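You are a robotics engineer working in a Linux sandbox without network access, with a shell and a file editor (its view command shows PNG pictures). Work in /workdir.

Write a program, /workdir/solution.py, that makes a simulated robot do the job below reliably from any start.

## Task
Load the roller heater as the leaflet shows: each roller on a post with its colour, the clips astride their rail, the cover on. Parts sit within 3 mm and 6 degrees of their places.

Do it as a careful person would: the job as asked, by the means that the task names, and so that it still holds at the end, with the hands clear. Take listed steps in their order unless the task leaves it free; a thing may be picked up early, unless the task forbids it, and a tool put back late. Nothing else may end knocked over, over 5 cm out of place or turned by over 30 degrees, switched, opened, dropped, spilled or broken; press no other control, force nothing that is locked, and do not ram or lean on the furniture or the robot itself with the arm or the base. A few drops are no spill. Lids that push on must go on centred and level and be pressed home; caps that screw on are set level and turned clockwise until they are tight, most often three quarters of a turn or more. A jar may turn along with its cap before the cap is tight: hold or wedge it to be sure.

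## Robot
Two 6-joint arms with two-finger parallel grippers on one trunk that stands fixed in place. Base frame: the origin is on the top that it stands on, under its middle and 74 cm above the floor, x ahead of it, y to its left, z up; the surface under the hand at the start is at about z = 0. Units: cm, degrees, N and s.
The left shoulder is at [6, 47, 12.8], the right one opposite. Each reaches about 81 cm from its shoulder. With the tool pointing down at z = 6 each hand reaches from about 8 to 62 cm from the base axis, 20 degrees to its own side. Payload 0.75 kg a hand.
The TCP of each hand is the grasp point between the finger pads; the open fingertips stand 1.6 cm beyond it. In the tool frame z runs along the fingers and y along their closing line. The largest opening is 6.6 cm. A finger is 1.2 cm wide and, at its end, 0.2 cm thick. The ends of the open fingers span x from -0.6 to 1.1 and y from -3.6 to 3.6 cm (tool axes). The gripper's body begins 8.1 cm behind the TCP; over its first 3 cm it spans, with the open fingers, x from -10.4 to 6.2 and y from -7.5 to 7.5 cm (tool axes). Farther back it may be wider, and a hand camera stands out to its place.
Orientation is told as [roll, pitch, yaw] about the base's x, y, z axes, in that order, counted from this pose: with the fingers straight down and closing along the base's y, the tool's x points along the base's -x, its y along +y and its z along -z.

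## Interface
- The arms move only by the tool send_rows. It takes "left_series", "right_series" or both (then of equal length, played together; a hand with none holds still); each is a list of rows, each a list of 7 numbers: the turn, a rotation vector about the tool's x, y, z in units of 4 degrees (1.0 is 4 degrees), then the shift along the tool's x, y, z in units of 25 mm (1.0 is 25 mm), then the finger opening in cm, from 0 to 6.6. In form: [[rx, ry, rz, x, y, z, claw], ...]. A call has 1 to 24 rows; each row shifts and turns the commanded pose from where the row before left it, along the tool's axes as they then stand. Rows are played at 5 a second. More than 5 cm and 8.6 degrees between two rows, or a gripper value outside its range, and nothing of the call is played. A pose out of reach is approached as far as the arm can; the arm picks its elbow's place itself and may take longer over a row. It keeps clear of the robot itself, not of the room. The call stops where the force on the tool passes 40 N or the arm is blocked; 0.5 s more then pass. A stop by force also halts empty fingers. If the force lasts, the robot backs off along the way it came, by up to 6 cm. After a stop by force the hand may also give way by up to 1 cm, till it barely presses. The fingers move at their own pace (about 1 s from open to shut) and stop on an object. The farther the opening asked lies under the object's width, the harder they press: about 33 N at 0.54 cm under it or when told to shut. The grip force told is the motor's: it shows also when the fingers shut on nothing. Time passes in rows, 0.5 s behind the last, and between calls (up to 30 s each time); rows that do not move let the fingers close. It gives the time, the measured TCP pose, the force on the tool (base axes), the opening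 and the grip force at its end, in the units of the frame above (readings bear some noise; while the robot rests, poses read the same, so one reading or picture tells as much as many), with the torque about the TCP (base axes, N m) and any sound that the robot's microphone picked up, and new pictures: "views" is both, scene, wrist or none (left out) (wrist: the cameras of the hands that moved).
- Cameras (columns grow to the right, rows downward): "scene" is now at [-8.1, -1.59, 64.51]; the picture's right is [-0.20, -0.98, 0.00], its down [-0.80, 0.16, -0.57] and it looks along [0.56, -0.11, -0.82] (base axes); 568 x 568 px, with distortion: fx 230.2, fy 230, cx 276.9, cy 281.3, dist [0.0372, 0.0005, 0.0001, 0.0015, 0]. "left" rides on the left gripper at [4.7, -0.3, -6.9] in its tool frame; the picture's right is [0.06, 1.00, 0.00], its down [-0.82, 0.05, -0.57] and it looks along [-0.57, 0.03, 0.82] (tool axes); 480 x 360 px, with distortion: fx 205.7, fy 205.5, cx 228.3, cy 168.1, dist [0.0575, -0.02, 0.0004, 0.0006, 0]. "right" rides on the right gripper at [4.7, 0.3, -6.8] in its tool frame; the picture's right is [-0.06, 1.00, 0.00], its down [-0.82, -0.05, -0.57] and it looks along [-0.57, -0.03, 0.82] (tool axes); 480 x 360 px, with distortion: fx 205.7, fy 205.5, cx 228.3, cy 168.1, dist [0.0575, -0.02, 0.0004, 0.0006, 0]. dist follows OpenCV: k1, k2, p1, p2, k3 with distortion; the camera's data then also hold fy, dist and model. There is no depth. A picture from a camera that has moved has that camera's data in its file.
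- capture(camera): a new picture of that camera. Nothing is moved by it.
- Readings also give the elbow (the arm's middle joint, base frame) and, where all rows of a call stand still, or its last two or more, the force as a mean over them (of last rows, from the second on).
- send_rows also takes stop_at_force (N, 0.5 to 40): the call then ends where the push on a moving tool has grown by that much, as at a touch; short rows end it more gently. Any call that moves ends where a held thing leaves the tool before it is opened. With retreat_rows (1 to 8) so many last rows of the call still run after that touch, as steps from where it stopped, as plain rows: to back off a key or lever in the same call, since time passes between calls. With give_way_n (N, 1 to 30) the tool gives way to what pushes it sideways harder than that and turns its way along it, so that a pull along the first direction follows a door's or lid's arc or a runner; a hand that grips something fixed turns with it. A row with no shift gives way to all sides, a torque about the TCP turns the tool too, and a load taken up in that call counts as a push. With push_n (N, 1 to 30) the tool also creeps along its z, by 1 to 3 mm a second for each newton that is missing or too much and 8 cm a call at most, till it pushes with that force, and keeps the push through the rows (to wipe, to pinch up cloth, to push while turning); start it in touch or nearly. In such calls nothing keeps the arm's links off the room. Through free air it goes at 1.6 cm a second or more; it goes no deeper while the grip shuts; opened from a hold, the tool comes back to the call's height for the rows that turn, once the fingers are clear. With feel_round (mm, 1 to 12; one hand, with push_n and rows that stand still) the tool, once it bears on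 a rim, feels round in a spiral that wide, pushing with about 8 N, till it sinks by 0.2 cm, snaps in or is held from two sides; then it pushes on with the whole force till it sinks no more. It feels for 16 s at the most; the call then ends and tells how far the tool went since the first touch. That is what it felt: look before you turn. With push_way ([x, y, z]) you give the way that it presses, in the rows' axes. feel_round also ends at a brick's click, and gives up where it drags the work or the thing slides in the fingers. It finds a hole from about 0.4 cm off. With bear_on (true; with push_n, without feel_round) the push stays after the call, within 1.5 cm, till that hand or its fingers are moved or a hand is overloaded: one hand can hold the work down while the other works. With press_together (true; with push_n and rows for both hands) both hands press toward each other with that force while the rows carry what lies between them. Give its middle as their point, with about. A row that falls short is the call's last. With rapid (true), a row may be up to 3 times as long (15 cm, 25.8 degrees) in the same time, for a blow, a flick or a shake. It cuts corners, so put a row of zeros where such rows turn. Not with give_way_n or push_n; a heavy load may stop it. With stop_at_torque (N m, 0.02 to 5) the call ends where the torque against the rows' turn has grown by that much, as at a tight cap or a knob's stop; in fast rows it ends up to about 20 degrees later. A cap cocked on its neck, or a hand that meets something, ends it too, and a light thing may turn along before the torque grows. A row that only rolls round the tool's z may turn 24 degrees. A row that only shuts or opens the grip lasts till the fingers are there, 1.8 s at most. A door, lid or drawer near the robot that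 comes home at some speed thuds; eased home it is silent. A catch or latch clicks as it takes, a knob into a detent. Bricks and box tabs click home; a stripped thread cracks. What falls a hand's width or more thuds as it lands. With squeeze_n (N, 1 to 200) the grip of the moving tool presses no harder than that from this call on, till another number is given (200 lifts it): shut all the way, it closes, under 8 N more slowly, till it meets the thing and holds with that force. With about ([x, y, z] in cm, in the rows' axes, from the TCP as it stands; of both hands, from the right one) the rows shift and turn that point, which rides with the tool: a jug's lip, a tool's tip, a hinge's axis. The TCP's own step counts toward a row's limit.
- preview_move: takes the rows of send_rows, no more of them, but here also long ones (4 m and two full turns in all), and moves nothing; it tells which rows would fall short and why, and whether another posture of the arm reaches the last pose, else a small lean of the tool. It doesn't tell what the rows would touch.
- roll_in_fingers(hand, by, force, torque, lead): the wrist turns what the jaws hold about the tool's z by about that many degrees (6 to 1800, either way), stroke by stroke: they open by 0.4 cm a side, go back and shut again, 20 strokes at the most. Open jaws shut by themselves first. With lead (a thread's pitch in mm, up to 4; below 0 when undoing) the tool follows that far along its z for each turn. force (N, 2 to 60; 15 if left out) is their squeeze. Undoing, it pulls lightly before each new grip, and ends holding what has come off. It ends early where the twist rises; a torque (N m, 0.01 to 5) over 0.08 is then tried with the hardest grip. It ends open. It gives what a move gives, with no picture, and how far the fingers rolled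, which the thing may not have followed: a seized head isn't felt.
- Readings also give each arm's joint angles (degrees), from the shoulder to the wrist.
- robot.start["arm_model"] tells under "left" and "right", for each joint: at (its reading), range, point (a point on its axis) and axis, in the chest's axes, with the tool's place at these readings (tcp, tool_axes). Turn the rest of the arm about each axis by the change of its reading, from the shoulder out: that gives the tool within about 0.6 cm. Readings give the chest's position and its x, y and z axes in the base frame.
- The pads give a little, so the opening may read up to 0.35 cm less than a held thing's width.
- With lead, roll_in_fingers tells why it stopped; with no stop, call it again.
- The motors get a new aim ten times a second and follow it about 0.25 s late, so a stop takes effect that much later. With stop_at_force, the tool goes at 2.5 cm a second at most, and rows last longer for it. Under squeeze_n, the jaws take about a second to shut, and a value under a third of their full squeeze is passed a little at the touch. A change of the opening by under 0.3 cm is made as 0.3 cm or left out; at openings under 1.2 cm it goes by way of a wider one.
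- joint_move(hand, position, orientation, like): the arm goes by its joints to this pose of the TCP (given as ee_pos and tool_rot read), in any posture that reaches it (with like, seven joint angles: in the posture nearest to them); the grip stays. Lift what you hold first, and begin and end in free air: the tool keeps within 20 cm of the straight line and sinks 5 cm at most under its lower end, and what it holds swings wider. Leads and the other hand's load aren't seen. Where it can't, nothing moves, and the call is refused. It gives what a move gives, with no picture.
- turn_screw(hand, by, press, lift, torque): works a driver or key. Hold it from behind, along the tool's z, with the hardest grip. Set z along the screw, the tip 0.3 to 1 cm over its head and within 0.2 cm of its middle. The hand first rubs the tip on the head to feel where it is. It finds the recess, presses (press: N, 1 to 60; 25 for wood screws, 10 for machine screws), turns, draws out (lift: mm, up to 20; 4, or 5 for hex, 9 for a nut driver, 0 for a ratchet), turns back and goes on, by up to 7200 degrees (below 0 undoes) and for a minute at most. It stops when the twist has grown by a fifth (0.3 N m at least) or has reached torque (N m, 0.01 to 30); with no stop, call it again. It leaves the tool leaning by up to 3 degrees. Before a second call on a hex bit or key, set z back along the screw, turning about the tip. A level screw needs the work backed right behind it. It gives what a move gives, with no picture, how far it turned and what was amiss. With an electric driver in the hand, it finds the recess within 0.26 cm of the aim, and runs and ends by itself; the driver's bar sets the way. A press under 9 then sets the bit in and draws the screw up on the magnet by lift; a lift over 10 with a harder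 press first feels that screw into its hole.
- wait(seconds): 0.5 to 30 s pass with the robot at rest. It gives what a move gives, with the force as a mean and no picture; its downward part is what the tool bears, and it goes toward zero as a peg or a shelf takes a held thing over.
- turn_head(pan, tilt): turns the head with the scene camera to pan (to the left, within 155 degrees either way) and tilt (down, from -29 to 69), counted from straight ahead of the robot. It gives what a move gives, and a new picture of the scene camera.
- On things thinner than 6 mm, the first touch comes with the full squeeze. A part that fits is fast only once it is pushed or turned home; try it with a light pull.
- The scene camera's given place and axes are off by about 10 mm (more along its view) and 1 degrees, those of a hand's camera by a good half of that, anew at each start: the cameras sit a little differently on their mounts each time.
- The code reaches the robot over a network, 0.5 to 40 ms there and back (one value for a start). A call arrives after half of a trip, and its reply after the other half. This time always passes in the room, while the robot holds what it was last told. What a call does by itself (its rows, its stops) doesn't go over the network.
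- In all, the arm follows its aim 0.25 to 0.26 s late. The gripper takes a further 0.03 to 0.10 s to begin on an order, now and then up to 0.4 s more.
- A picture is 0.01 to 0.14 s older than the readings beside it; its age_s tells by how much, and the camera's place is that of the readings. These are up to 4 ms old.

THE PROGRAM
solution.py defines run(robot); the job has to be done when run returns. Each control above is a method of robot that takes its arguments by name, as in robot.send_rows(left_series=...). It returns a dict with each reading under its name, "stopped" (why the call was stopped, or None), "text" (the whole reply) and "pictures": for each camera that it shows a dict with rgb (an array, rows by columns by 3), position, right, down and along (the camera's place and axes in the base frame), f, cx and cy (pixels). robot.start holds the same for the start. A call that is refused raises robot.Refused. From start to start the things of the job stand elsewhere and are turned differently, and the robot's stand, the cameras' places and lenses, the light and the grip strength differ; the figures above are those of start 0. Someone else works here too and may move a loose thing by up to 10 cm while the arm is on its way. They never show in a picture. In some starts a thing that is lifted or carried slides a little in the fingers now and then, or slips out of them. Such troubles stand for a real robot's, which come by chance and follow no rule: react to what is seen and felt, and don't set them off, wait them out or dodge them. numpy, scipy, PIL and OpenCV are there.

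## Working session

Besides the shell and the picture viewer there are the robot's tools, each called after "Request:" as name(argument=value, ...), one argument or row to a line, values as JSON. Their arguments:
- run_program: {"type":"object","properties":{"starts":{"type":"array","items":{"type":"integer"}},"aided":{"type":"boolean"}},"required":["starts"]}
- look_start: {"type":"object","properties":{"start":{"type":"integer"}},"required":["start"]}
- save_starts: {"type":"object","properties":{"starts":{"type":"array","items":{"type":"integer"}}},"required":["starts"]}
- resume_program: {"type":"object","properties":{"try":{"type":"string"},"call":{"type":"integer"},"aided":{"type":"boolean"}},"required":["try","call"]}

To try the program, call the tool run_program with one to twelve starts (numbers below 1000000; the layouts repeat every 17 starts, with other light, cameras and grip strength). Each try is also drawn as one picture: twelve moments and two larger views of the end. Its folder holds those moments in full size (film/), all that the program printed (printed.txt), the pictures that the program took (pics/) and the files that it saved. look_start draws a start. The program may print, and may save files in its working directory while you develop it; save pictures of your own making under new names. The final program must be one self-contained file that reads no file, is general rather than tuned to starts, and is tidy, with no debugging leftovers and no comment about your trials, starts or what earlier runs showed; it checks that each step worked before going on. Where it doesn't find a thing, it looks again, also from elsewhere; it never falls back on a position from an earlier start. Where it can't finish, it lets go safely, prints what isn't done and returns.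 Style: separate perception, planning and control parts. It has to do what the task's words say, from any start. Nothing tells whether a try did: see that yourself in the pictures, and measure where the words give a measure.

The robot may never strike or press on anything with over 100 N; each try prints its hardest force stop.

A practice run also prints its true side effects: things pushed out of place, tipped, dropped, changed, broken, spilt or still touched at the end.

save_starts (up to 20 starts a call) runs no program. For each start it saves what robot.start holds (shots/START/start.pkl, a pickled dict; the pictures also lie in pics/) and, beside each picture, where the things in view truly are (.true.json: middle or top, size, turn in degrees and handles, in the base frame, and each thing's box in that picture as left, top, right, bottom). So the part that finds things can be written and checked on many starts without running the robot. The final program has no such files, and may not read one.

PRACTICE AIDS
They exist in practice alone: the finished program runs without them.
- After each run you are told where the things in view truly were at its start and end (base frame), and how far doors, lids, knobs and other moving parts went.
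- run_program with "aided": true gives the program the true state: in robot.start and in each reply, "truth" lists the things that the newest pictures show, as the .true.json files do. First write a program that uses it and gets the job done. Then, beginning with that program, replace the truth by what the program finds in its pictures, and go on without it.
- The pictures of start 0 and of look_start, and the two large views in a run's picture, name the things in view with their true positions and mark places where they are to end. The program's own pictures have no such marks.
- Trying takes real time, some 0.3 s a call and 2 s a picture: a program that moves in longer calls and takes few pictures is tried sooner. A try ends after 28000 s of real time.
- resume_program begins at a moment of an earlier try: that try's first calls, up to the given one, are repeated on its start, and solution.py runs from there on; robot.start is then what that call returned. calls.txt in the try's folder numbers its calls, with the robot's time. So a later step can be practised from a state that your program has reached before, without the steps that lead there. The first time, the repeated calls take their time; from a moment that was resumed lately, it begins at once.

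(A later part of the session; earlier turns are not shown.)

```bash
cd /workdir && awk '$1>=425 && $1<=535' runs/012_start7/trace.txt | grep -v " go " | cut -c1-150 | head -60; echo; awk '$1>=700 && $1<=748' runs/012_start7/trace.txt | cut -c1-150
```

```text
 429     lowered, left 0.01 miss [0.06 0.01]
 430     fit small green roller 79/91 s0.93 at [23.66 -3.52 10.24] yaw -84.3 tilt 0.2 d [0.0 -0.1 0.0][0.01 0.00 0.00] sd [0.02 0.01 0.03]
 430     fit heater 86/96 s0.00 at [27.12 0.47 -0.01] yaw -83.9 tilt 0.1 d [-0.0 0.1 0.0][0.01 0.01 -0.01] sd [0.04 0.02 0.04]
 432     lowered, left -0.06 miss [0.01 -0.06]
 439     lowered, left -0.06 miss [-0.03 0.19]
 440     fit small green roller NONE
 440 SETBACK the small green roller is not in the hand as it should be
 440 PRINT the small green roller is not in the hand as it should be
 440   RECOVER
 442 PLAN ('left', 'small green roller', '[1.1 0.0 5.4]', 'grasp', 2, 'slot', 8, '[3.6 -3.8 5.0]', 'cost 0.7')
 442   SEAT
 444     fit small green roller 73/84 s0.89 at [23.96 -3.82 13.27] yaw -83.5 tilt 3.5 d [0.3 -4.1 -0.0][0.34 0.03 0.03] sd [0.02 0.01 0.03]
 444     fit heater 146/165 s0.00 at [26.89 0.68 -0.03] yaw -85.2 tilt 0.1 d [-0.0 0.1 -1.2][-0.24 -0.21 -0.03] sd [0.03 0.02 0.05]
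 449     lowered, left -0.23 miss [0.03 -0.09]
 450     fit small green roller 76/85 s0.91 at [23.35 -3.17 10.02] yaw -85.1 tilt 0.2 d [-0.2 -0.2 0.0][0.02 -0.03 0.00] sd [0.02 0.01 0.03]
 450     fit heater 74/79 s0.00 at [26.89 0.74 0.00] yaw -85.2 tilt 0.1 d [-0.1 0.1 -0.1][-0.06 0.01 0.00] sd [0.04 0.02 0.04]
 453     lowered, left -0.13 miss [-0.01 0.03]
 460     lowered, left 0.04 miss [-0.04 0.16]
 461     fit small green roller 59/93 s0.76 at [24.40 -3.26 5.06] yaw -85.2 tilt 8.9 d [8.8 -0.3 0.1][0.01 0.95 0.15] sd [0.03 0.02 0.04]
 461     fit heater NONE
 461     find heater NONE
 461 SETBACK the heater is not where it was
 461 PRINT the heater is not where it was
 461   RECOVER
 463   LOCATE_HEATER
 463   PARK
 465     find heater 402/425 s0.00 at [28.78 1.96 0.37] yaw -85.2 tilt 0.6 d  sd [0.03 0.07 0.10]
 467     find heater 273/307 s0.00 at [26.77 0.86 -0.02] yaw -86.3 tilt 0.2 d [-0.2 -0.1 -1.1][0.93 -2.10 -0.02] sd [0.02 0.02 0.03]
 467 PLAN ('left', 'small green roller', '[0.7 1.0 5.3]', 'grasp', 2, 'slot', 8, '[3.6 -3.8 5.0]', 'cost 0.7')
 467   PARK
 468   SEAT
 470     fit small green roller 49/89 s0.77 at [22.86 -2.65 13.12] yaw -86.3 tilt 3.8 d [-3.5 0.5 -0.0][-0.26 -0.39 0.10] sd [0.04 0.04 0.04]
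 470     fit heater 95/114 s0.00 at [26.71 0.95 -0.04] yaw -86.3 tilt 0.1 d [-0.1 0.1 -0.1][-0.09 -0.05 -0.04] sd [0.03 0.02 0.04]
 474     lowered, left 0.02 miss [-0.02 0.05]
 475     fit small green roller 73/84 s0.92 at [22.67 -3.58 10.18] yaw -86.1 tilt 6.4 d [-5.2 -4.2 -0.0][0.60 -0.56 -0.10] sd [0.02 0.02 0.03]
 475     fit heater 84/94 s0.00 at [26.76 0.98 -0.00] yaw -86.3 tilt 0.1 d [0.0 0.1 0.0][-0.03 0.04 -0.00] sd [0.04 0.02 0.04]
 478     fit small green roller 67/84 s0.90 at [22.55 -3.40 12.79] yaw -86.1 tilt 6.4 d [0.2 -0.1 0.0][-0.01 0.02 0.02] sd [0.02 0.02 0.03]
 478     fit heater 108/126 s0.00 at [26.73 0.99 -0.03] yaw -86.3 tilt 0.1 d [-0.1 0.1 0.1][-0.01 -0.02 -0.03] sd [0.03 0.02 0.05]
 483     lowered, left 0.07 miss [-0.11 -0.02]
 484     fit small green roller 74/84 s0.90 at [23.25 -2.80 10.23] yaw -86.3 tilt 0.2 d [-0.2 -0.1 -0.0][0.01 -0.02 -0.00] sd [0.02 0.02 0.03]
 484     fit heater 69/70 s0.00 at [26.73 0.95 0.02] yaw -86.3 tilt 0.0 d [-0.0 0.0 -0.0][0.04 -0.01 0.02] sd [0.05 0.02 0.04]
 487     lowered, left -0.28 miss [-0.00 -0.01]
 492     lowered, left 1.13 miss [-0.02 0.07]
 494     fit small green roller 70/82 s0.90 at [23.04 -2.84 12.26] yaw -85.8 tilt 2.7 d [0.3 -3.6 0.0][0.29 0.02 0.03] sd [0.02 0.02 0.03]
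 494     fit heater 76/84 s0.00 at [26.64 1.04 -0.04] yaw -86.5 tilt 0.1 d [-0.1 0.1 -0.2][-0.09 -0.08 -0.04] sd [0.04 0.02 0.05]
 499     lowered, left -0.18 miss [0.02 0.00]
 500     fit small green roller 70/82 s0.87 at [23.06 -2.80 10.06] yaw -86.6 tilt 0.6 d [-0.1 -0.0 0.0][0.01 -0.00 -0.01] sd [0.02 0.02 0.04]
 500     fit heater 72/72 s0.00 at [26.68 1.06 -0.01] yaw -86.6 tilt 0.1 d [-0.0 0.1 -0.2][-0.02 0.04 -0.01] sd [0.05 0.02 0.04]
 504     lowered, left -0.25 miss [0.02 0.01]
 509     lowered, left 1.28 miss [-0.04 0.11]
 511     fit small green roller 68/79 s0.87 at [23.13 -2.76 12.17] yaw -86.6 tilt 3.3 d [-0.2 -4.2 -0.0][0.35 -0.00 0.01] sd [0.02 0.02 0.04]
 511     fit heater 81/86 s0.00 at [26.60 1.10 -0.03] yaw -86.9 tilt 0.1 d [-0.1 0.1 -0.3][-0.05 -0.08 -0.03] sd [0.04 0.02 0.04]
 515     lowered, left -0.65 miss [-0.02 -0.00]
 516     fit small green roller 71/79 s0.85 at [23.03 -2.72 9.62] yaw -86.9 tilt 0.8 d [-0.1 -0.1 -0.0][0.01 -0.01 0.00] sd [0.02 0.02 0.04]
 516     fit heater 69/70 s0.00 at [26.62 1.08 0.01] yaw -86.9 tilt 0.0 d [-0.0 0.0 0.0][0.02 0.02 0.01] sd [0.05 0.02 0.03]
 519     lowered, left 0.02 miss [0.02 0.04]
 526     lowered, left 0.29 miss [0.00 0.13]
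 527     fit small green roller 56/82 s0.64 at [23.09 -3.06 5.18] yaw -86.8 tilt 2.9 d [0.5 -2.0 0.0][0.21 0.05 0.01] sd [0.04 0.02 0.04]
 527     fit heater 35/37 s0.00 at [26.60 1.05 0.01] yaw -86.9 tilt 0.1 d [-0.0 0.0 0.0][0.02 -0.02 0.01] sd [0.07 0.02 0.03]
 529   RECOVER

 700       go r [24.94 -8.86 6.66] miss [-0.7 -0.0 0.0] [0.01 -0.17 -0.26] bias [0.06 0.02 -0.30] F [3 5 13] w 1.6
 701       go r [25.03 -8.93 6.47] miss [-0.7 -0.0 0.2] [-0.08 -0.10 -0.07] bias [0.06 -0.10 -0.56] F [3 5 14] w 1.57
 701     lowered, left 0.07 miss [-0.08 -0.10]
 702       go r [24.99 -8.93 6.07] miss [-0.9 0.1 0.3] [-0.05 -0.09 -0.20] bias [0.00 -0.17 -0.63] F [1 4 14] w 1.57
 703       go r [25.03 -8.97 5.57] miss [-0.9 0.3 0.1] [-0.09 -0.06 -0.10] bias [-0.03 -0.23 -0.82] F [1 1 12] w 1.56
 704       go r [25.01 -8.98 5.04] miss [-0.6 0.1 -0.0] [-0.06 -0.04 -0.07] bias [-0.09 -0.27 -0.92] F [2 4 14] w 1.56
 705       go r [24.99 -9.03 4.83] miss [-0.4 0.2 0.0] [-0.04 0.00 0.07] bias [-0.14 -0.30 -0.99] F [0 -1 11] w 1.56
 705     lowered, left -0.07 miss [-0.04 0.00]
 706     fit clip 37/80 s0.51 at [24.89 -9.05 5.08] yaw -88.6 tilt 1.5 d [-1.6 -0.0 0.4][0.02 -0.10 0.26] sd [0.04 0.04 0.06]
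 706     fit heater 110/150 s0.00 at [26.29 1.38 0.03] yaw -89.1 tilt 0.3 d [0.2 0.1 -0.1][0.03 0.03 0.03] sd [0.02 0.02 0.05]
 707     fingers 2.26 -> 2.26
 708       go r [24.70 -9.31 14.31] miss [1.7 -0.8 0.3] [0.23 0.27 0.19] bias [-0.17 -0.30 0.00] F [0 -0 -5] w 2.26
 708 PLAN ('right', 'clip', '[29.8 -29.6 0.3]', 'grasp', 1, 'slot', 12, '[10.4 1.5 5.0]', 'cost 0.9')
 708   PICK
 709       go r [29.13 -31.15 15.56] miss [-0.4 -0.1 0.1] [0.26 -0.01 -0.16] bias [0.00 0.00 0.00] F [10 7 0] w 3.46
 710     find clip 115/152 s0.72 at [29.73 -29.48 0.14] yaw -11.8 tilt 0.0 d [0.0 -0.0 1.7][-0.06 0.12 -0.15] sd [0.01 0.05 0.13]
 711       go r [29.51 -29.47 15.36] miss [-0.5 -0.3 0.1] [0.23 -0.01 -0.11] bias [0.00 0.00 0.00] F [-6 -6 -3] w 3.46
 712       go r [29.88 -29.22 11.63] miss [-0.2 -0.1 -0.1] [-0.15 -0.26 -0.34] bias [0.23 -0.01 -0.11] F [1 -0 5] w 3.46
 713       go r [29.65 -29.40 9.32] miss [-0.0 0.0 -0.5] [0.08 -0.08 0.11] bias [0.12 -0.19 -0.45] F [0 1 4] w 3.46
 714       go r [29.67 -29.49 8.28] miss [0.0 -0.0 -0.3] [0.06 0.01 -0.00] bias [0.18 -0.25 -0.33] F [1 1 5] w 3.46
 715       go r [29.71 -29.45 7.57] miss [0.0 -0.0 -0.1] [0.02 -0.03 0.11] bias [0.22 -0.24 -0.34] F [-0 1 5] w 3.46
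 716       go r [29.75 -29.47 7.02] miss [0.1 -0.0 0.0] [-0.02 -0.01 -0.05] bias [0.23 -0.26 -0.22] F [0 1 6] w 3.46
 717       go r [29.77 -29.50 6.38] miss [0.1 0.0 0.1] [-0.03 0.02 0.04] bias [0.22 -0.27 -0.27] F [1 1 5] w 3.46
 718       go r [29.72 -29.52 5.80] miss [0.1 0.0 0.3] [0.01 0.04 -0.02] bias [0.20 -0.25 -0.23] F [0 1 6] w 3.46
 718     lowered, left 0.06 miss [0.01 0.04]
 719     find clip 108/138 s0.75 at [29.71 -29.55 0.48] yaw -13.9 tilt 0.2 d [0.1 -0.1 -2.1][-0.01 -0.08 0.34] sd [0.01 0.02 0.04]
 720       go r [29.72 -29.53 5.13] miss [0.1 -0.1 0.2] [-0.01 -0.02 0.04] bias [0.20 -0.22 -0.25] F [2 -1 6] w 3.46
 721       go r [29.66 -29.63 4.63] miss [0.1 0.0 0.3] [0.04 0.07 -0.10] bias [0.20 -0.24 -0.21] F [2 1 6] w 3.46
 722       go r [29.74 -29.53 4.24] miss [-0.2 -0.0 -0.4] [-0.03 -0.03 0.04] bias [0.23 -0.19 -0.31] F [1 1 5] w 3.46
 722     lowered, left -0.04 miss [-0.03 -0.03]
 723     fingers 0.0 -> 1.76
 724       go r [29.68 -29.83 13.73] miss [0.3 0.3 0.3] [0.02 0.28 -0.23] bias [0.20 -0.20 0.00] F [1 0 -8] w 1.73
 724   SEAT
 725       go r [27.80 -9.11 13.56] miss [0.2 0.1 -0.3] [0.15 0.12 -0.06] bias [0.00 0.00 0.00] F [-5 -12 -5] w 1.73
 726     fit clip 83/99 s0.93 at [27.81 -9.14 13.79] yaw -89.4 tilt 1.4 d [0.7 -0.9 -0.3][0.07 -0.03 0.20] sd [0.02 0.02 0.04]
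 726     fit heater 99/108 s0.00 at [26.32 1.43 0.03] yaw -89.0 tilt 0.0 d [-0.0 0.0 0.1][-0.05 0.03 0.03] sd [0.02 0.04 0.05]
 727       go r [28.05 -8.75 11.61] miss [0.0 0.1 0.2] [-0.06 -0.20 -0.00] bias [0.15 0.12 -0.06] F [-0 1 4] w 1.73
 728       go r [28.03 -8.95 10.45] miss [0.0 -0.0 0.1] [-0.04 0.00 0.07] bias [0.11 -0.02 -0.06] F [0 2 5] w 1.73
 729       go r [28.02 -9.02 9.95] miss [-0.2 -0.1 0.2] [-0.03 0.07 -0.10] bias [0.08 -0.02 0.01] F [1 3 6] w 1.73
 730       go r [28.06 -8.96 9.38] miss [-0.2 -0.2 0.2] [-0.07 0.01 -0.03] bias [0.06 0.03 -0.09] F [0 2 6] w 1.73
 731       go r [28.06 -9.03 8.85] miss [0.0 0.1 0.2] [-0.07 0.08 -0.07] bias [0.01 0.04 -0.12] F [2 2 4] w 1.73
 732       go r [28.00 -8.98 8.28] miss [0.0 0.1 0.3] [-0.01 0.03 -0.03] bias [-0.04 0.10 -0.19] F [2 2 6] w 1.73
 733       go r [28.01 -8.94 7.78] miss [-0.1 0.1 0.2] [-0.02 -0.01 0.15] bias [-0.05 0.12 -0.22] F [2 2 5] w 1.73
 733     lowered, left -0.15 miss [-0.02 -0.01]
 734     fit clip 79/96 s0.94 at [27.94 -8.98 7.66] yaw -89.3 tilt 0.2 d [0.1 -0.3 -0.2][0.01 -0.01 0.04] sd [0.02 0.02 0.04]
 734     fit heater 30/34 s0.00 at [26.26 1.41 -0.04] yaw -88.9 tilt 0.0 d [-0.0 0.0 0.1][0.02 -0.05 -0.04] sd [0.03 0.08 0.08]
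 735       go r [27.86 -8.93 7.10] miss [0.0 0.0 -0.5] [0.10 -0.03 -0.04] bias [-0.06 0.12 -0.06] F [0 1 6] w 1.73
 736       go r [27.91 -8.79 6.83] miss [-0.5 0.1 -0.5] [0.05 -0.18 -0.33] bias [0.01 0.09 -0.10] F [0 3 9] w 1.69
 737       go r [28.14 -8.94 6.58] miss [-0.6 0.3 -0.3] [-0.19 -0.03 -0.22] bias [0.04 -0.03 -0.43] F [3 4 16] w 1.62
 738       go r [28.15 -8.93 6.57] miss [-0.7 0.3 -0.0] [-0.20 -0.04 -0.21] bias [-0.09 -0.05 -0.65] F [2 -0 15] w 1.62
 739       go r [28.14 -8.94 6.42] miss [-0.8 0.4 0.5] [-0.19 -0.03 -0.06] bias [-0.23 -0.08 -0.86] F [5 5 19] w 1.62
 739     lowered, left 0.06 miss [-0.19 -0.03]
 740       go r [28.18 -8.93 6.25] miss [-0.8 0.7 0.5] [-0.22 -0.03 -0.43] bias [-0.36 -0.10 -0.92] F [4 3 19] w 1.62
 741       go r [28.15 -8.96 5.88] miss [-1.0 0.8 0.4] [-0.19 -0.01 -0.24] bias [-0.51 -0.12 -1.35] F [3 0 20] w 1.62
 742       go r [28.10 -9.00 5.34] miss [-0.5 0.5 0.1] [-0.14 0.03 -0.05] bias [-0.65 -0.13 -1.59] F [3 -2 18] w 1.62
 743       go r [28.13 -8.92 5.27] miss [-0.6 0.7 0.0] [-0.17 -0.05 -0.42] bias [-0.75 -0.10 -1.64] F [3 -0 29] w 1.62
 743     lowered, left 0.42 miss [-0.17 -0.05]
 744       go r [26.73 -9.24 8.50] miss [3.4 -2.5 -0.1] [1.22 0.27 1.70] bias [-0.87 -0.14 0.00] F [2 6 -18] w 1.62
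 745       go r [26.71 -9.29 10.18] miss [3.6 -2.8 -0.3] [1.25 0.33 0.02] bias [-0.87 -0.14 1.70] F [1 4 -18] w 1.62
 746     fit clip 60/96 s0.61 at [26.69 -9.02 10.52] yaw -89.0 tilt 3.5 d [-0.8 3.5 -0.3][-0.22 -0.07 0.28] sd [0.02 0.04 0.04]
 746     fit heater NONE
 746     find heater NONE
 746 SETBACK the heater is not where it was
 746 PRINT the heater is not where it was
 746   RECOVER
 747       go r [26.66 -9.13 11.83] miss [3.8 -2.8 -0.3] [1.22 0.39 1.67] bias [-0.87 -0.14 0.00] F [0 5 -18] w 1.62
 748       go r [26.73 -9.01 13.43] miss [3.8 -2.8 -0.2] [1.16 0.26 0.07] bias [-0.87 -0.14 1.67] F [2 4 -17] w 1.62
 748   LOCATE_HEATER
 748   PARK
```

View /workdir/runs/012_start7/film.png

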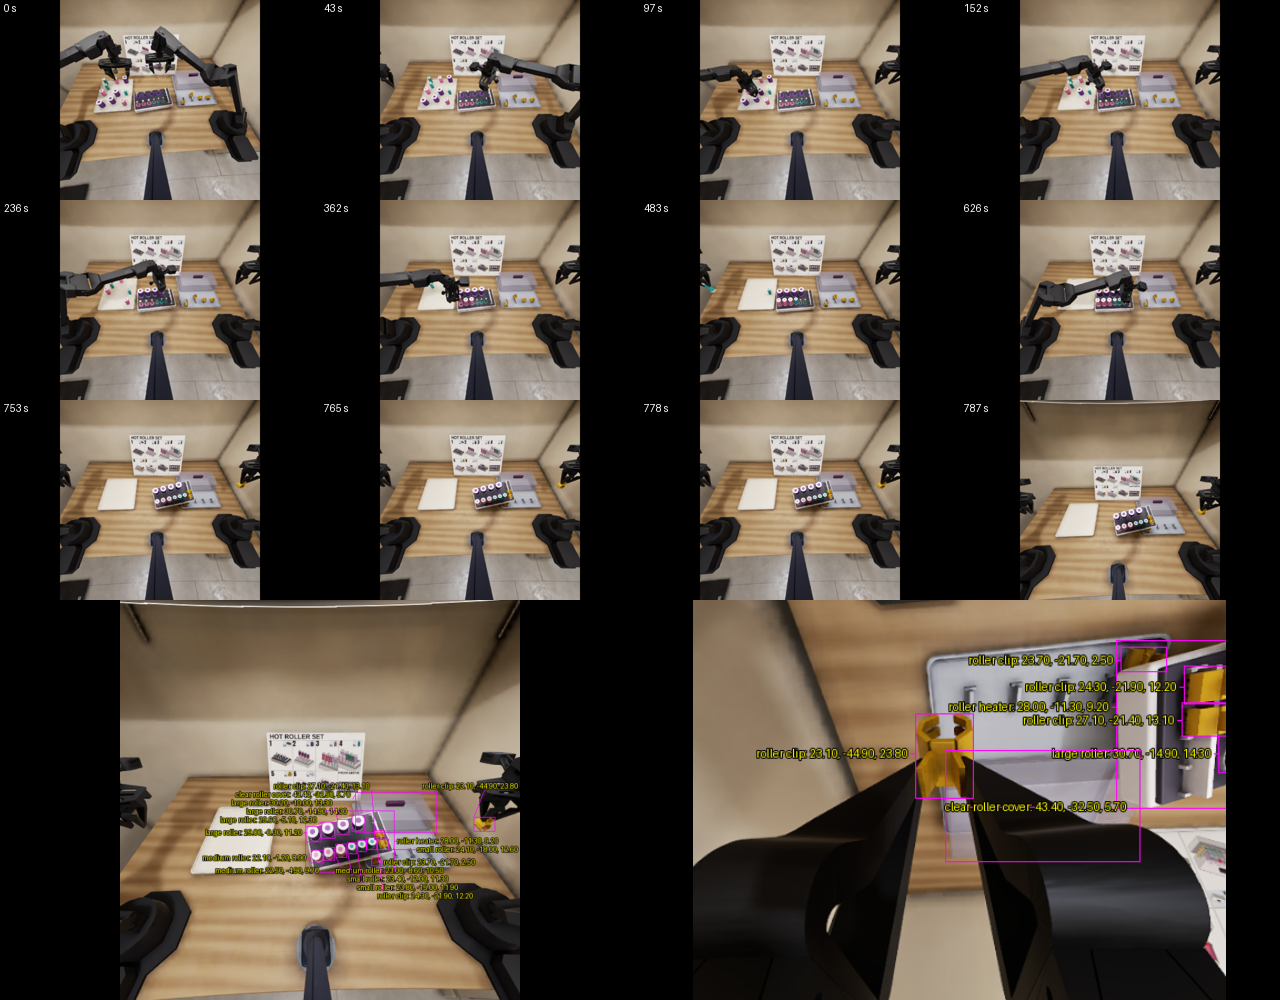

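```bash
cd /workdir && ls -la . src dev runs && wc -l src/*.py dev/*.py && cat src/10_geometry.py src/20_shape.py
```

```text
.:
total 108
drwxr-xr-x  9 agent agent  4096 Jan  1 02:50 .
drwxr-xr-x 22 root  root   4096 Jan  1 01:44 ..
drwxr-xr-x  2 agent agent  4096 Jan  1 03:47 dev
drwxr-xr-x  2 agent agent  4096 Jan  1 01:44 pics
drwxr-xr-x 20 agent agent  4096 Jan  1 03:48 runs
drwxr-xr-x 19 agent agent  4096 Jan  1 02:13 shots
-rw-r--r--  1 agent agent 71432 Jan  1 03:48 solution.py
drwxr-xr-x  2 agent agent  4096 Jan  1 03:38 src
drwxr-xr-x  3 agent agent  4096 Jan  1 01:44 start0
drwxr-xr-x  2 agent agent  4096 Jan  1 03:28 tmp

dev:
total 64
drwxr-xr-x 2 agent agent 4096 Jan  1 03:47 .
drwxr-xr-x 9 agent agent 4096 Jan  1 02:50 ..
-rwxr-xr-x 1 agent agent  173 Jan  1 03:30 build.sh
-rw-r--r-- 1 agent agent  975 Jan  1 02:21 cam.py
-rw-r--r-- 1 agent agent  805 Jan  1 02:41 e7.py
-rw-r--r-- 1 agent agent  721 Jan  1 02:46 e8.py
-rw-r--r-- 1 agent agent 6195 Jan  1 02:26 fit0.py
-rw-r--r-- 1 agent agent 3564 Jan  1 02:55 load.py
-rw-r--r-- 1 agent agent  571 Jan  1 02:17 mont.py
-rw-r--r-- 1 agent agent 1812 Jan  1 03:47 replay.py
-rw-r--r-- 1 agent agent  628 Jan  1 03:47 show.py
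-rw-r--r-- 1 agent agent 4642 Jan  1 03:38 trace.py
-rw-r--r-- 1 agent agent 4199 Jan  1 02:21 xlib.py

runs:
total 80
drwxr-xr-x 20 agent agent 4096 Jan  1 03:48 .
drwxr-xr-x  9 agent agent 4096 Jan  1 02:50 ..
drwxr-xr-x  3 agent agent 4096 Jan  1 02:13 002_start1
drwxr-xr-x  4 agent agent 4096 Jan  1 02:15 003_start0
drwxr-xr-x  4 agent agent 4096 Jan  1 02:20 004_start15
drwxr-xr-x  4 agent agent 4096 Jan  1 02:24 005_start1
drwxr-xr-x  4 agent agent 4096 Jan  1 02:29 006_start0
drwxr-xr-x  4 agent agent 4096 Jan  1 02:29 006_start13
drwxr-xr-x  4 agent agent 4096 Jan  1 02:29 006_start2
drwxr-xr-x  4 agent agent 4096 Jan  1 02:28 006_start4
drwxr-xr-x  4 agent agent 4096 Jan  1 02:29 006_start7
drwxr-xr-x  4 agent agent 4096 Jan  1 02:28 006_start9
drwxr-xr-x  4 agent agent 4096 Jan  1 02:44 007_start3
drwxr-xr-x  4 agent agent 4096 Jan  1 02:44 007_start5
drwxr-xr-x  4 agent agent 4096 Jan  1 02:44 007_start6
drwxr-xr-x  4 agent agent 4096 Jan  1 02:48 008_start3
drwxr-xr-x  4 agent agent 4096 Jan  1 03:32 009_start7
drwxr-xr-x  4 agent agent 4096 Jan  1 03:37 010_start7
drwxr-xr-x  4 agent agent 4096 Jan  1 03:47 011_start7
drwxr-xr-x  4 agent agent 4096 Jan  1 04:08 012_start7

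src:
total 100
drwxr-xr-x 2 agent agent  4096 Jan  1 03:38 .
drwxr-xr-x 9 agent agent  4096 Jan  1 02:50 ..
-rw-r--r-- 1 agent agent  5186 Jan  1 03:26 10_geometry.py
-rw-r--r-- 1 agent agent  5486 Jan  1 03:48 20_shape.py
-rw-r--r-- 1 agent agent  8393 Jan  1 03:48 30_things.py
-rw-r--r-- 1 agent agent  8776 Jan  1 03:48 40_view.py
-rw-r--r-- 1 agent agent  2220 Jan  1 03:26 45_search.py
-rw-r--r-- 1 agent agent  4515 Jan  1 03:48 50_find.py
-rw-r--r-- 1 agent agent  3150 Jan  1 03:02 55_calib.py
-rw-r--r-- 1 agent agent  3689 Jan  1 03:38 60_table.py
-rw-r--r-- 1 agent agent  9297 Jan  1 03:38 70_plan.py
-rw-r--r-- 1 agent agent  5262 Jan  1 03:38 80_arm.py
-rw-r--r-- 1 agent agent 10816 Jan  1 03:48 90_job.py
  158 src/10_geometry.py
   99 src/20_shape.py
  170 src/30_things.py
  164 src/40_view.py
   45 src/45_search.py
   84 src/50_find.py
   69 src/55_calib.py
   86 src/60_table.py
  171 src/70_plan.py
  112 src/80_arm.py
  249 src/90_job.py
   16 dev/cam.py
   16 dev/e7.py
   16 dev/e8.py
  100 dev/fit0.py
   48 dev/load.py
   11 dev/mont.py
   35 dev/replay.py
   13 dev/show.py
   78 dev/trace.py
   84 dev/xlib.py
 1824 total
"""Load a hot-roller heater: rollers on their posts, clips on the rail, cover on.

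The file has four parts:
  geometry    poses, the arm's kinematics and the shapes of the things
  perception  finding things in pictures and fitting their edges; calibration
  planning    choosing a hand, a grasp and, where no hand reaches both ends, a stopover
  control     moving the arms, picking, seating, checking, and the job itself
Lengths are in cm and angles in degrees. A pose is a 4 x 4 matrix.
"""
import functools
import itertools
from collections import Counter, namedtuple

import cv2
import numpy as np
from scipy.optimize import least_squares
from scipy.spatial.transform import Rotation

# =============================================================================
# Geometry
# =============================================================================

X, Y, Z = np.eye(3)
HANDS = ("left", "right")
SIDE = {"left": 1, "right": -1}
TOOL_DOWN = np.diag([-1.0, 1.0, -1.0])


def unit(v):
    return v / np.maximum(np.linalg.norm(v, axis=-1, keepdims=True), 1e-9)


def wrap(angle, period=360):
    return (angle + period / 2) % period - period / 2


def turn(axis, angle):
    """The rotation about axis 0, 1 or 2."""
    c, s = np.cos(np.radians(angle)), np.sin(np.radians(angle))
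    i, j = (axis + 1) % 3, (axis + 2) % 3
    R = np.eye(3)
    R[i, i], R[i, j], R[j, i], R[j, j] = c, -s, s, c
    return R


def pose(R=np.eye(3), p=(0, 0, 0)):
    T = np.eye(4)
    T[:3, :3], T[:3, 3] = R, p
    return T


def upright(x, y, z=0.0, yaw=0.0):
    return pose(turn(2, yaw), (x, y, z))


def inverse(T):
    return pose(T[:3, :3].T, -T[:3, :3].T @ T[:3, 3])


def apply(T, points):
    return np.asarray(points, float) @ T[:3, :3].T + T[:3, 3]


def shifted(T, by):
    """One pose, or a stack of them, moved without turning."""
    return T + pose(p=by) - np.eye(4)


def turned_about(T, R, pivot):
    return pose(R, pivot - R @ pivot) @ T


def yaw_of(T):
    return np.degrees(np.arctan2(T[1, 0], T[0, 0]))


def tilt_of(T):
    return np.degrees(np.arccos(np.clip(T[2, 2], -1, 1)))


def levelled(T):
    return upright(*T[:3, 3], yaw_of(T))


def apart(A, B):
    """The distance between two poses, seen from above."""
    return np.linalg.norm(A[:2, 3] - B[:2, 3])


def from_twist(x):
    """A pose from a rotation vector (radians) and a shift."""
    return pose(Rotation.from_rotvec(x[:3]).as_matrix(), x[3:])


def to_twist(T):
    return np.r_[Rotation.from_matrix(T[:3, :3]).as_rotvec(), T[:3, 3]]


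def adjoint(T):
    """Carries a small twist from the frame T into the frame that T is given in."""
    R = T[:3, :3]
    return np.block([[R, np.zeros((3, 3))], [np.cross(T[:3, 3], R.T).T, R]])


def spread(turns, shifts):
    """The covariance of a twist with these deviations about and along the axes."""
    return np.diag(np.r_[np.radians(turns) * np.ones(3), np.multiply(shifts, np.ones(3))] ** 2)


# ---- The arm ----------------------------------------------------------------

UPPER_ARM, FOREARM, WRIST_TO_TCP = np.array([6.0, 0.0, 30.0]), 30.0, 19.97
FLANGE = turn(1, 90)


def shoulder(hand):
    return np.array([6.0, 47.0 * SIDE[hand], 12.8])


def forward_kinematics(hand, q):
    upper = turn(2, q[0]) @ turn(1, q[1])
    fore = upper @ turn(1, q[2] - 90)
    R = fore @ turn(0, q[3]) @ turn(1, q[4]) @ turn(0, q[5]) @ FLANGE
    return pose(R, shoulder(hand) + upper @ UPPER_ARM + fore[:, 0] * FOREARM + R[:, 2] * WRIST_TO_TCP)


def inverse_kinematics(hand, T):
    """The joint angles for one tool pose or for a stack of them; out of reach the arm is straight."""
    wrist = T[..., :3, 3] - T[..., :3, 2] * WRIST_TO_TCP - shoulder(hand)
    x, y, z = np.moveaxis(wrist, -1, 0)
    upper, crook = np.linalg.norm(UPPER_ARM), np.arctan2(UPPER_ARM[0], UPPER_ARM[2])
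    bend = np.arccos(np.clip((x * x + y * y + z * z - upper ** 2 - FOREARM ** 2) / (2 * upper * FOREARM), -1, 1))
    rise = np.arctan2(z, np.hypot(x, y)) + np.arctan2(FOREARM * np.sin(bend), upper + FOREARM * np.cos(bend))
    a1, dip = np.arctan2(y, x), bend - rise
    ahead = np.stack([np.cos(a1) * np.cos(dip), np.sin(a1) * np.cos(dip), -np.sin(dip)], -1)
    across = np.stack([-np.sin(a1), np.cos(a1), 0 * a1], -1)
    M = np.stack([ahead, across, np.cross(ahead, across)], -2) @ T[..., :3, :3] @ FLANGE.T
    return np.degrees(np.stack([a1, np.pi / 2 - crook - rise, bend + crook,
                                np.arctan2(M[..., 1, 0], -M[..., 2, 0]),
                                np.arccos(np.clip(M[..., 0, 0], -1, 1)),
                                np.arctan2(M[..., 0, 1], M[..., 0, 2])], -1))


def tool_pose(position, yaw=0.0, pitch=0.0):
    """Fingers down, turned by yaw, then pitched so that they point away from the camera's side."""
    return pose(turn(2, yaw) @ turn(1, -pitch) @ TOOL_DOWN, position)


def read_tool_pose(reply, hand):
    R = Rotation.from_euler("xyz", reply[hand + "_tool_rot"], degrees=True).as_matrix()
    return pose(R @ TOOL_DOWN, reply[hand + "_ee_pos"])


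def read_camera_pose(picture):
    u, _, vt = np.linalg.svd(np.array([picture["right"], picture["down"], picture["along"]]).T)
    return pose(u @ vt, picture["position"])


# ---- Shapes -----------------------------------------------------------------

STUFFS = ("nothing", "purple", "pink", "green", "yellow", "maroon", "dark", "white", "metal", "clear")
NOTHING, PURPLE, PINK, GREEN, YELLOW, MAROON, DARK, WHITE, METAL, CLEAR = range(len(STUFFS))
ANYTHING = tuple(range(len(STUFFS)))


class Shape:
    """Solids, which may hide each other, and points on their edges, to be matched to a picture.

    An edge point shows on the outline if the outline's normal lies between its two face
    normals. Rounding is the radius that the edge is rounded with; slack is how far it may
    lie off its place, for edges of loose parts.
    """

    def __init__(self):
        self.boxes, self.cylinders, self.edges = [], [], []

    def edge(self, points, along, face_a, face_b, stuff, rounding=0.0, beyond=ANYTHING, side=0, slack=0.0):
        n = len(points)
        vectors = [np.broadcast_to(np.asarray(v, float), (n, 3)) for v in (points, along, face_a, face_b)]
        allowed = np.isin(ANYTHING, beyond) & (np.array(ANYTHING) != stuff)
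        self.edges.append((*vectors, np.full(n, stuff), np.full(n, rounding), np.tile(allowed, (n, 1)),
                           np.full(n, side), np.full(n, slack)))

    def line(self, a, b, count, *faces_and_stuff, **more):
        a, b = np.array(a, float), np.array(b, float)
        self.edge(a + (np.arange(count)[:, None] + 0.5) / count * (b - a), unit(b - a), *faces_and_stuff, **more)

    def circle(self, centre, radius, count, face, stuff, **more):
        angle = np.arange(count) * 2 * np.pi / count
        out = np.stack([np.cos(angle), np.sin(angle), 0 * angle], 1)
        self.edge(centre + out * radius, np.cross(Z, out), out, face, stuff, **more)

    def flanks(self, x, y, z0, z1, radius, count, stuff, **more):
        for side in (-1, 1):
            self.line((x, y, z0), (x, y, z1), count, 0 * Z, 0 * Z, stuff, rounding=radius, side=side, **more)

    def cylinder(self, x, y, z0, z1, radius, stuff):
        self.cylinders.append((x, y, z0, z1, radius, stuff))

    def box(self, centre, half, stuff, spacing=None, rounding=0.0, R=np.eye(3), **more):
        centre, half = np.array(centre, float), np.array(half, float)
        self.boxes.append((centre, half, R, stuff))
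        for i, sign_a, sign_b in itertools.product(range(3), (-1, 1), (-1, 1)) if spacing else ():
            j, k = (i + 1) % 3, (i + 2) % 3
            a, b = sign_a * R[:, j], sign_b * R[:, k]
            round_by = 0.0 if min(a[2], b[2]) < -0.99 else rounding
            middle = centre + a * (half[j] - round_by) + b * (half[k] - round_by)
            reach = R[:, i] * (half[i] - rounding)
            self.line(middle - reach, middle + reach, int(np.ceil(2 * half[i] / spacing)), a, b, stuff,
                      rounding=round_by, **more)

    def finish(self):
        (self.points, self.along, self.face_a, self.face_b, self.stuff, self.rounding, self.allowed,
         self.side, self.slack) = (np.concatenate(column) for column in zip(*self.edges))
        self.edges_only = not self.boxes and not self.cylinders
        self.boxes = [np.array(column) for column in zip(*self.boxes)]
        self.cylinders = np.array(self.cylinders).reshape(-1, 6).T
        opaque = self.points[self.stuff != CLEAR]
        self.middle = (opaque.min(0) + opaque.max(0)) / 2
        self.radius = 1.15 * np.linalg.norm(opaque - self.middle, axis=1).max()
        return self

    def outline(self, eye):
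        """The edge points as seen from eye, their outward normals, and which may be on the outline."""
        normal = unit(np.cross(self.along, self.points - eye))
        outward = np.sign((normal * (self.face_a + self.face_b)).sum(1))
        normal *= np.where(self.side, self.side, outward)[:, None]
        shows = ((normal * self.face_a).sum(1) > -0.02) & ((normal * self.face_b).sum(1) > -0.02)
        return self.points + normal * self.rounding[:, None], normal, shows

    def cast(self, eye, through):
        """How far each ray from eye through a point goes, and the stuff that it meets."""
        rays = unit(through - eye)
        enter, leave = [np.full((len(rays), 1), 1e6)], [np.full((len(rays), 1), 2e6)]
        stuffs = [[NOTHING]]
        with np.errstate(all="ignore"):
            if self.boxes:
                centre, half, R, stuff = self.boxes
                origin = np.einsum("bi,bij->bj", eye - centre, R)
                slope = 1 / (rays @ R.transpose(1, 0, 2).reshape(3, -1)).reshape(len(rays), -1, 3)
                middle, span = -origin * slope, half * np.abs(slope)
                enter.append((middle - span).max(2))
                leave.append((middle + span).min(2))
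                stuffs.append(stuff)
            x, y, z0, z1, radius, stuff = self.cylinders
            origin = np.stack([eye[0] - x, eye[1] - y])
            a, b = (rays[:, :2] ** 2).sum(1, keepdims=True), rays[:, :2] @ origin
            root = np.sqrt(b * b - a * ((origin ** 2).sum(0) - radius ** 2))
            low, high = (z0 - eye[2]) / rays[:, 2:], (z1 - eye[2]) / rays[:, 2:]
            enter.append(np.maximum((-b - root) / a, np.minimum(low, high)))
            leave.append(np.minimum((-b + root) / a, np.maximum(low, high)))
            stuffs.append(stuff.astype(int))
            enter, leave = np.hstack(enter), np.hstack(leave)
            enter = np.where((enter < leave) & (enter > 0), enter, np.inf)
        return enter.min(1), np.concatenate(stuffs)[enter.argmin(1)]
```

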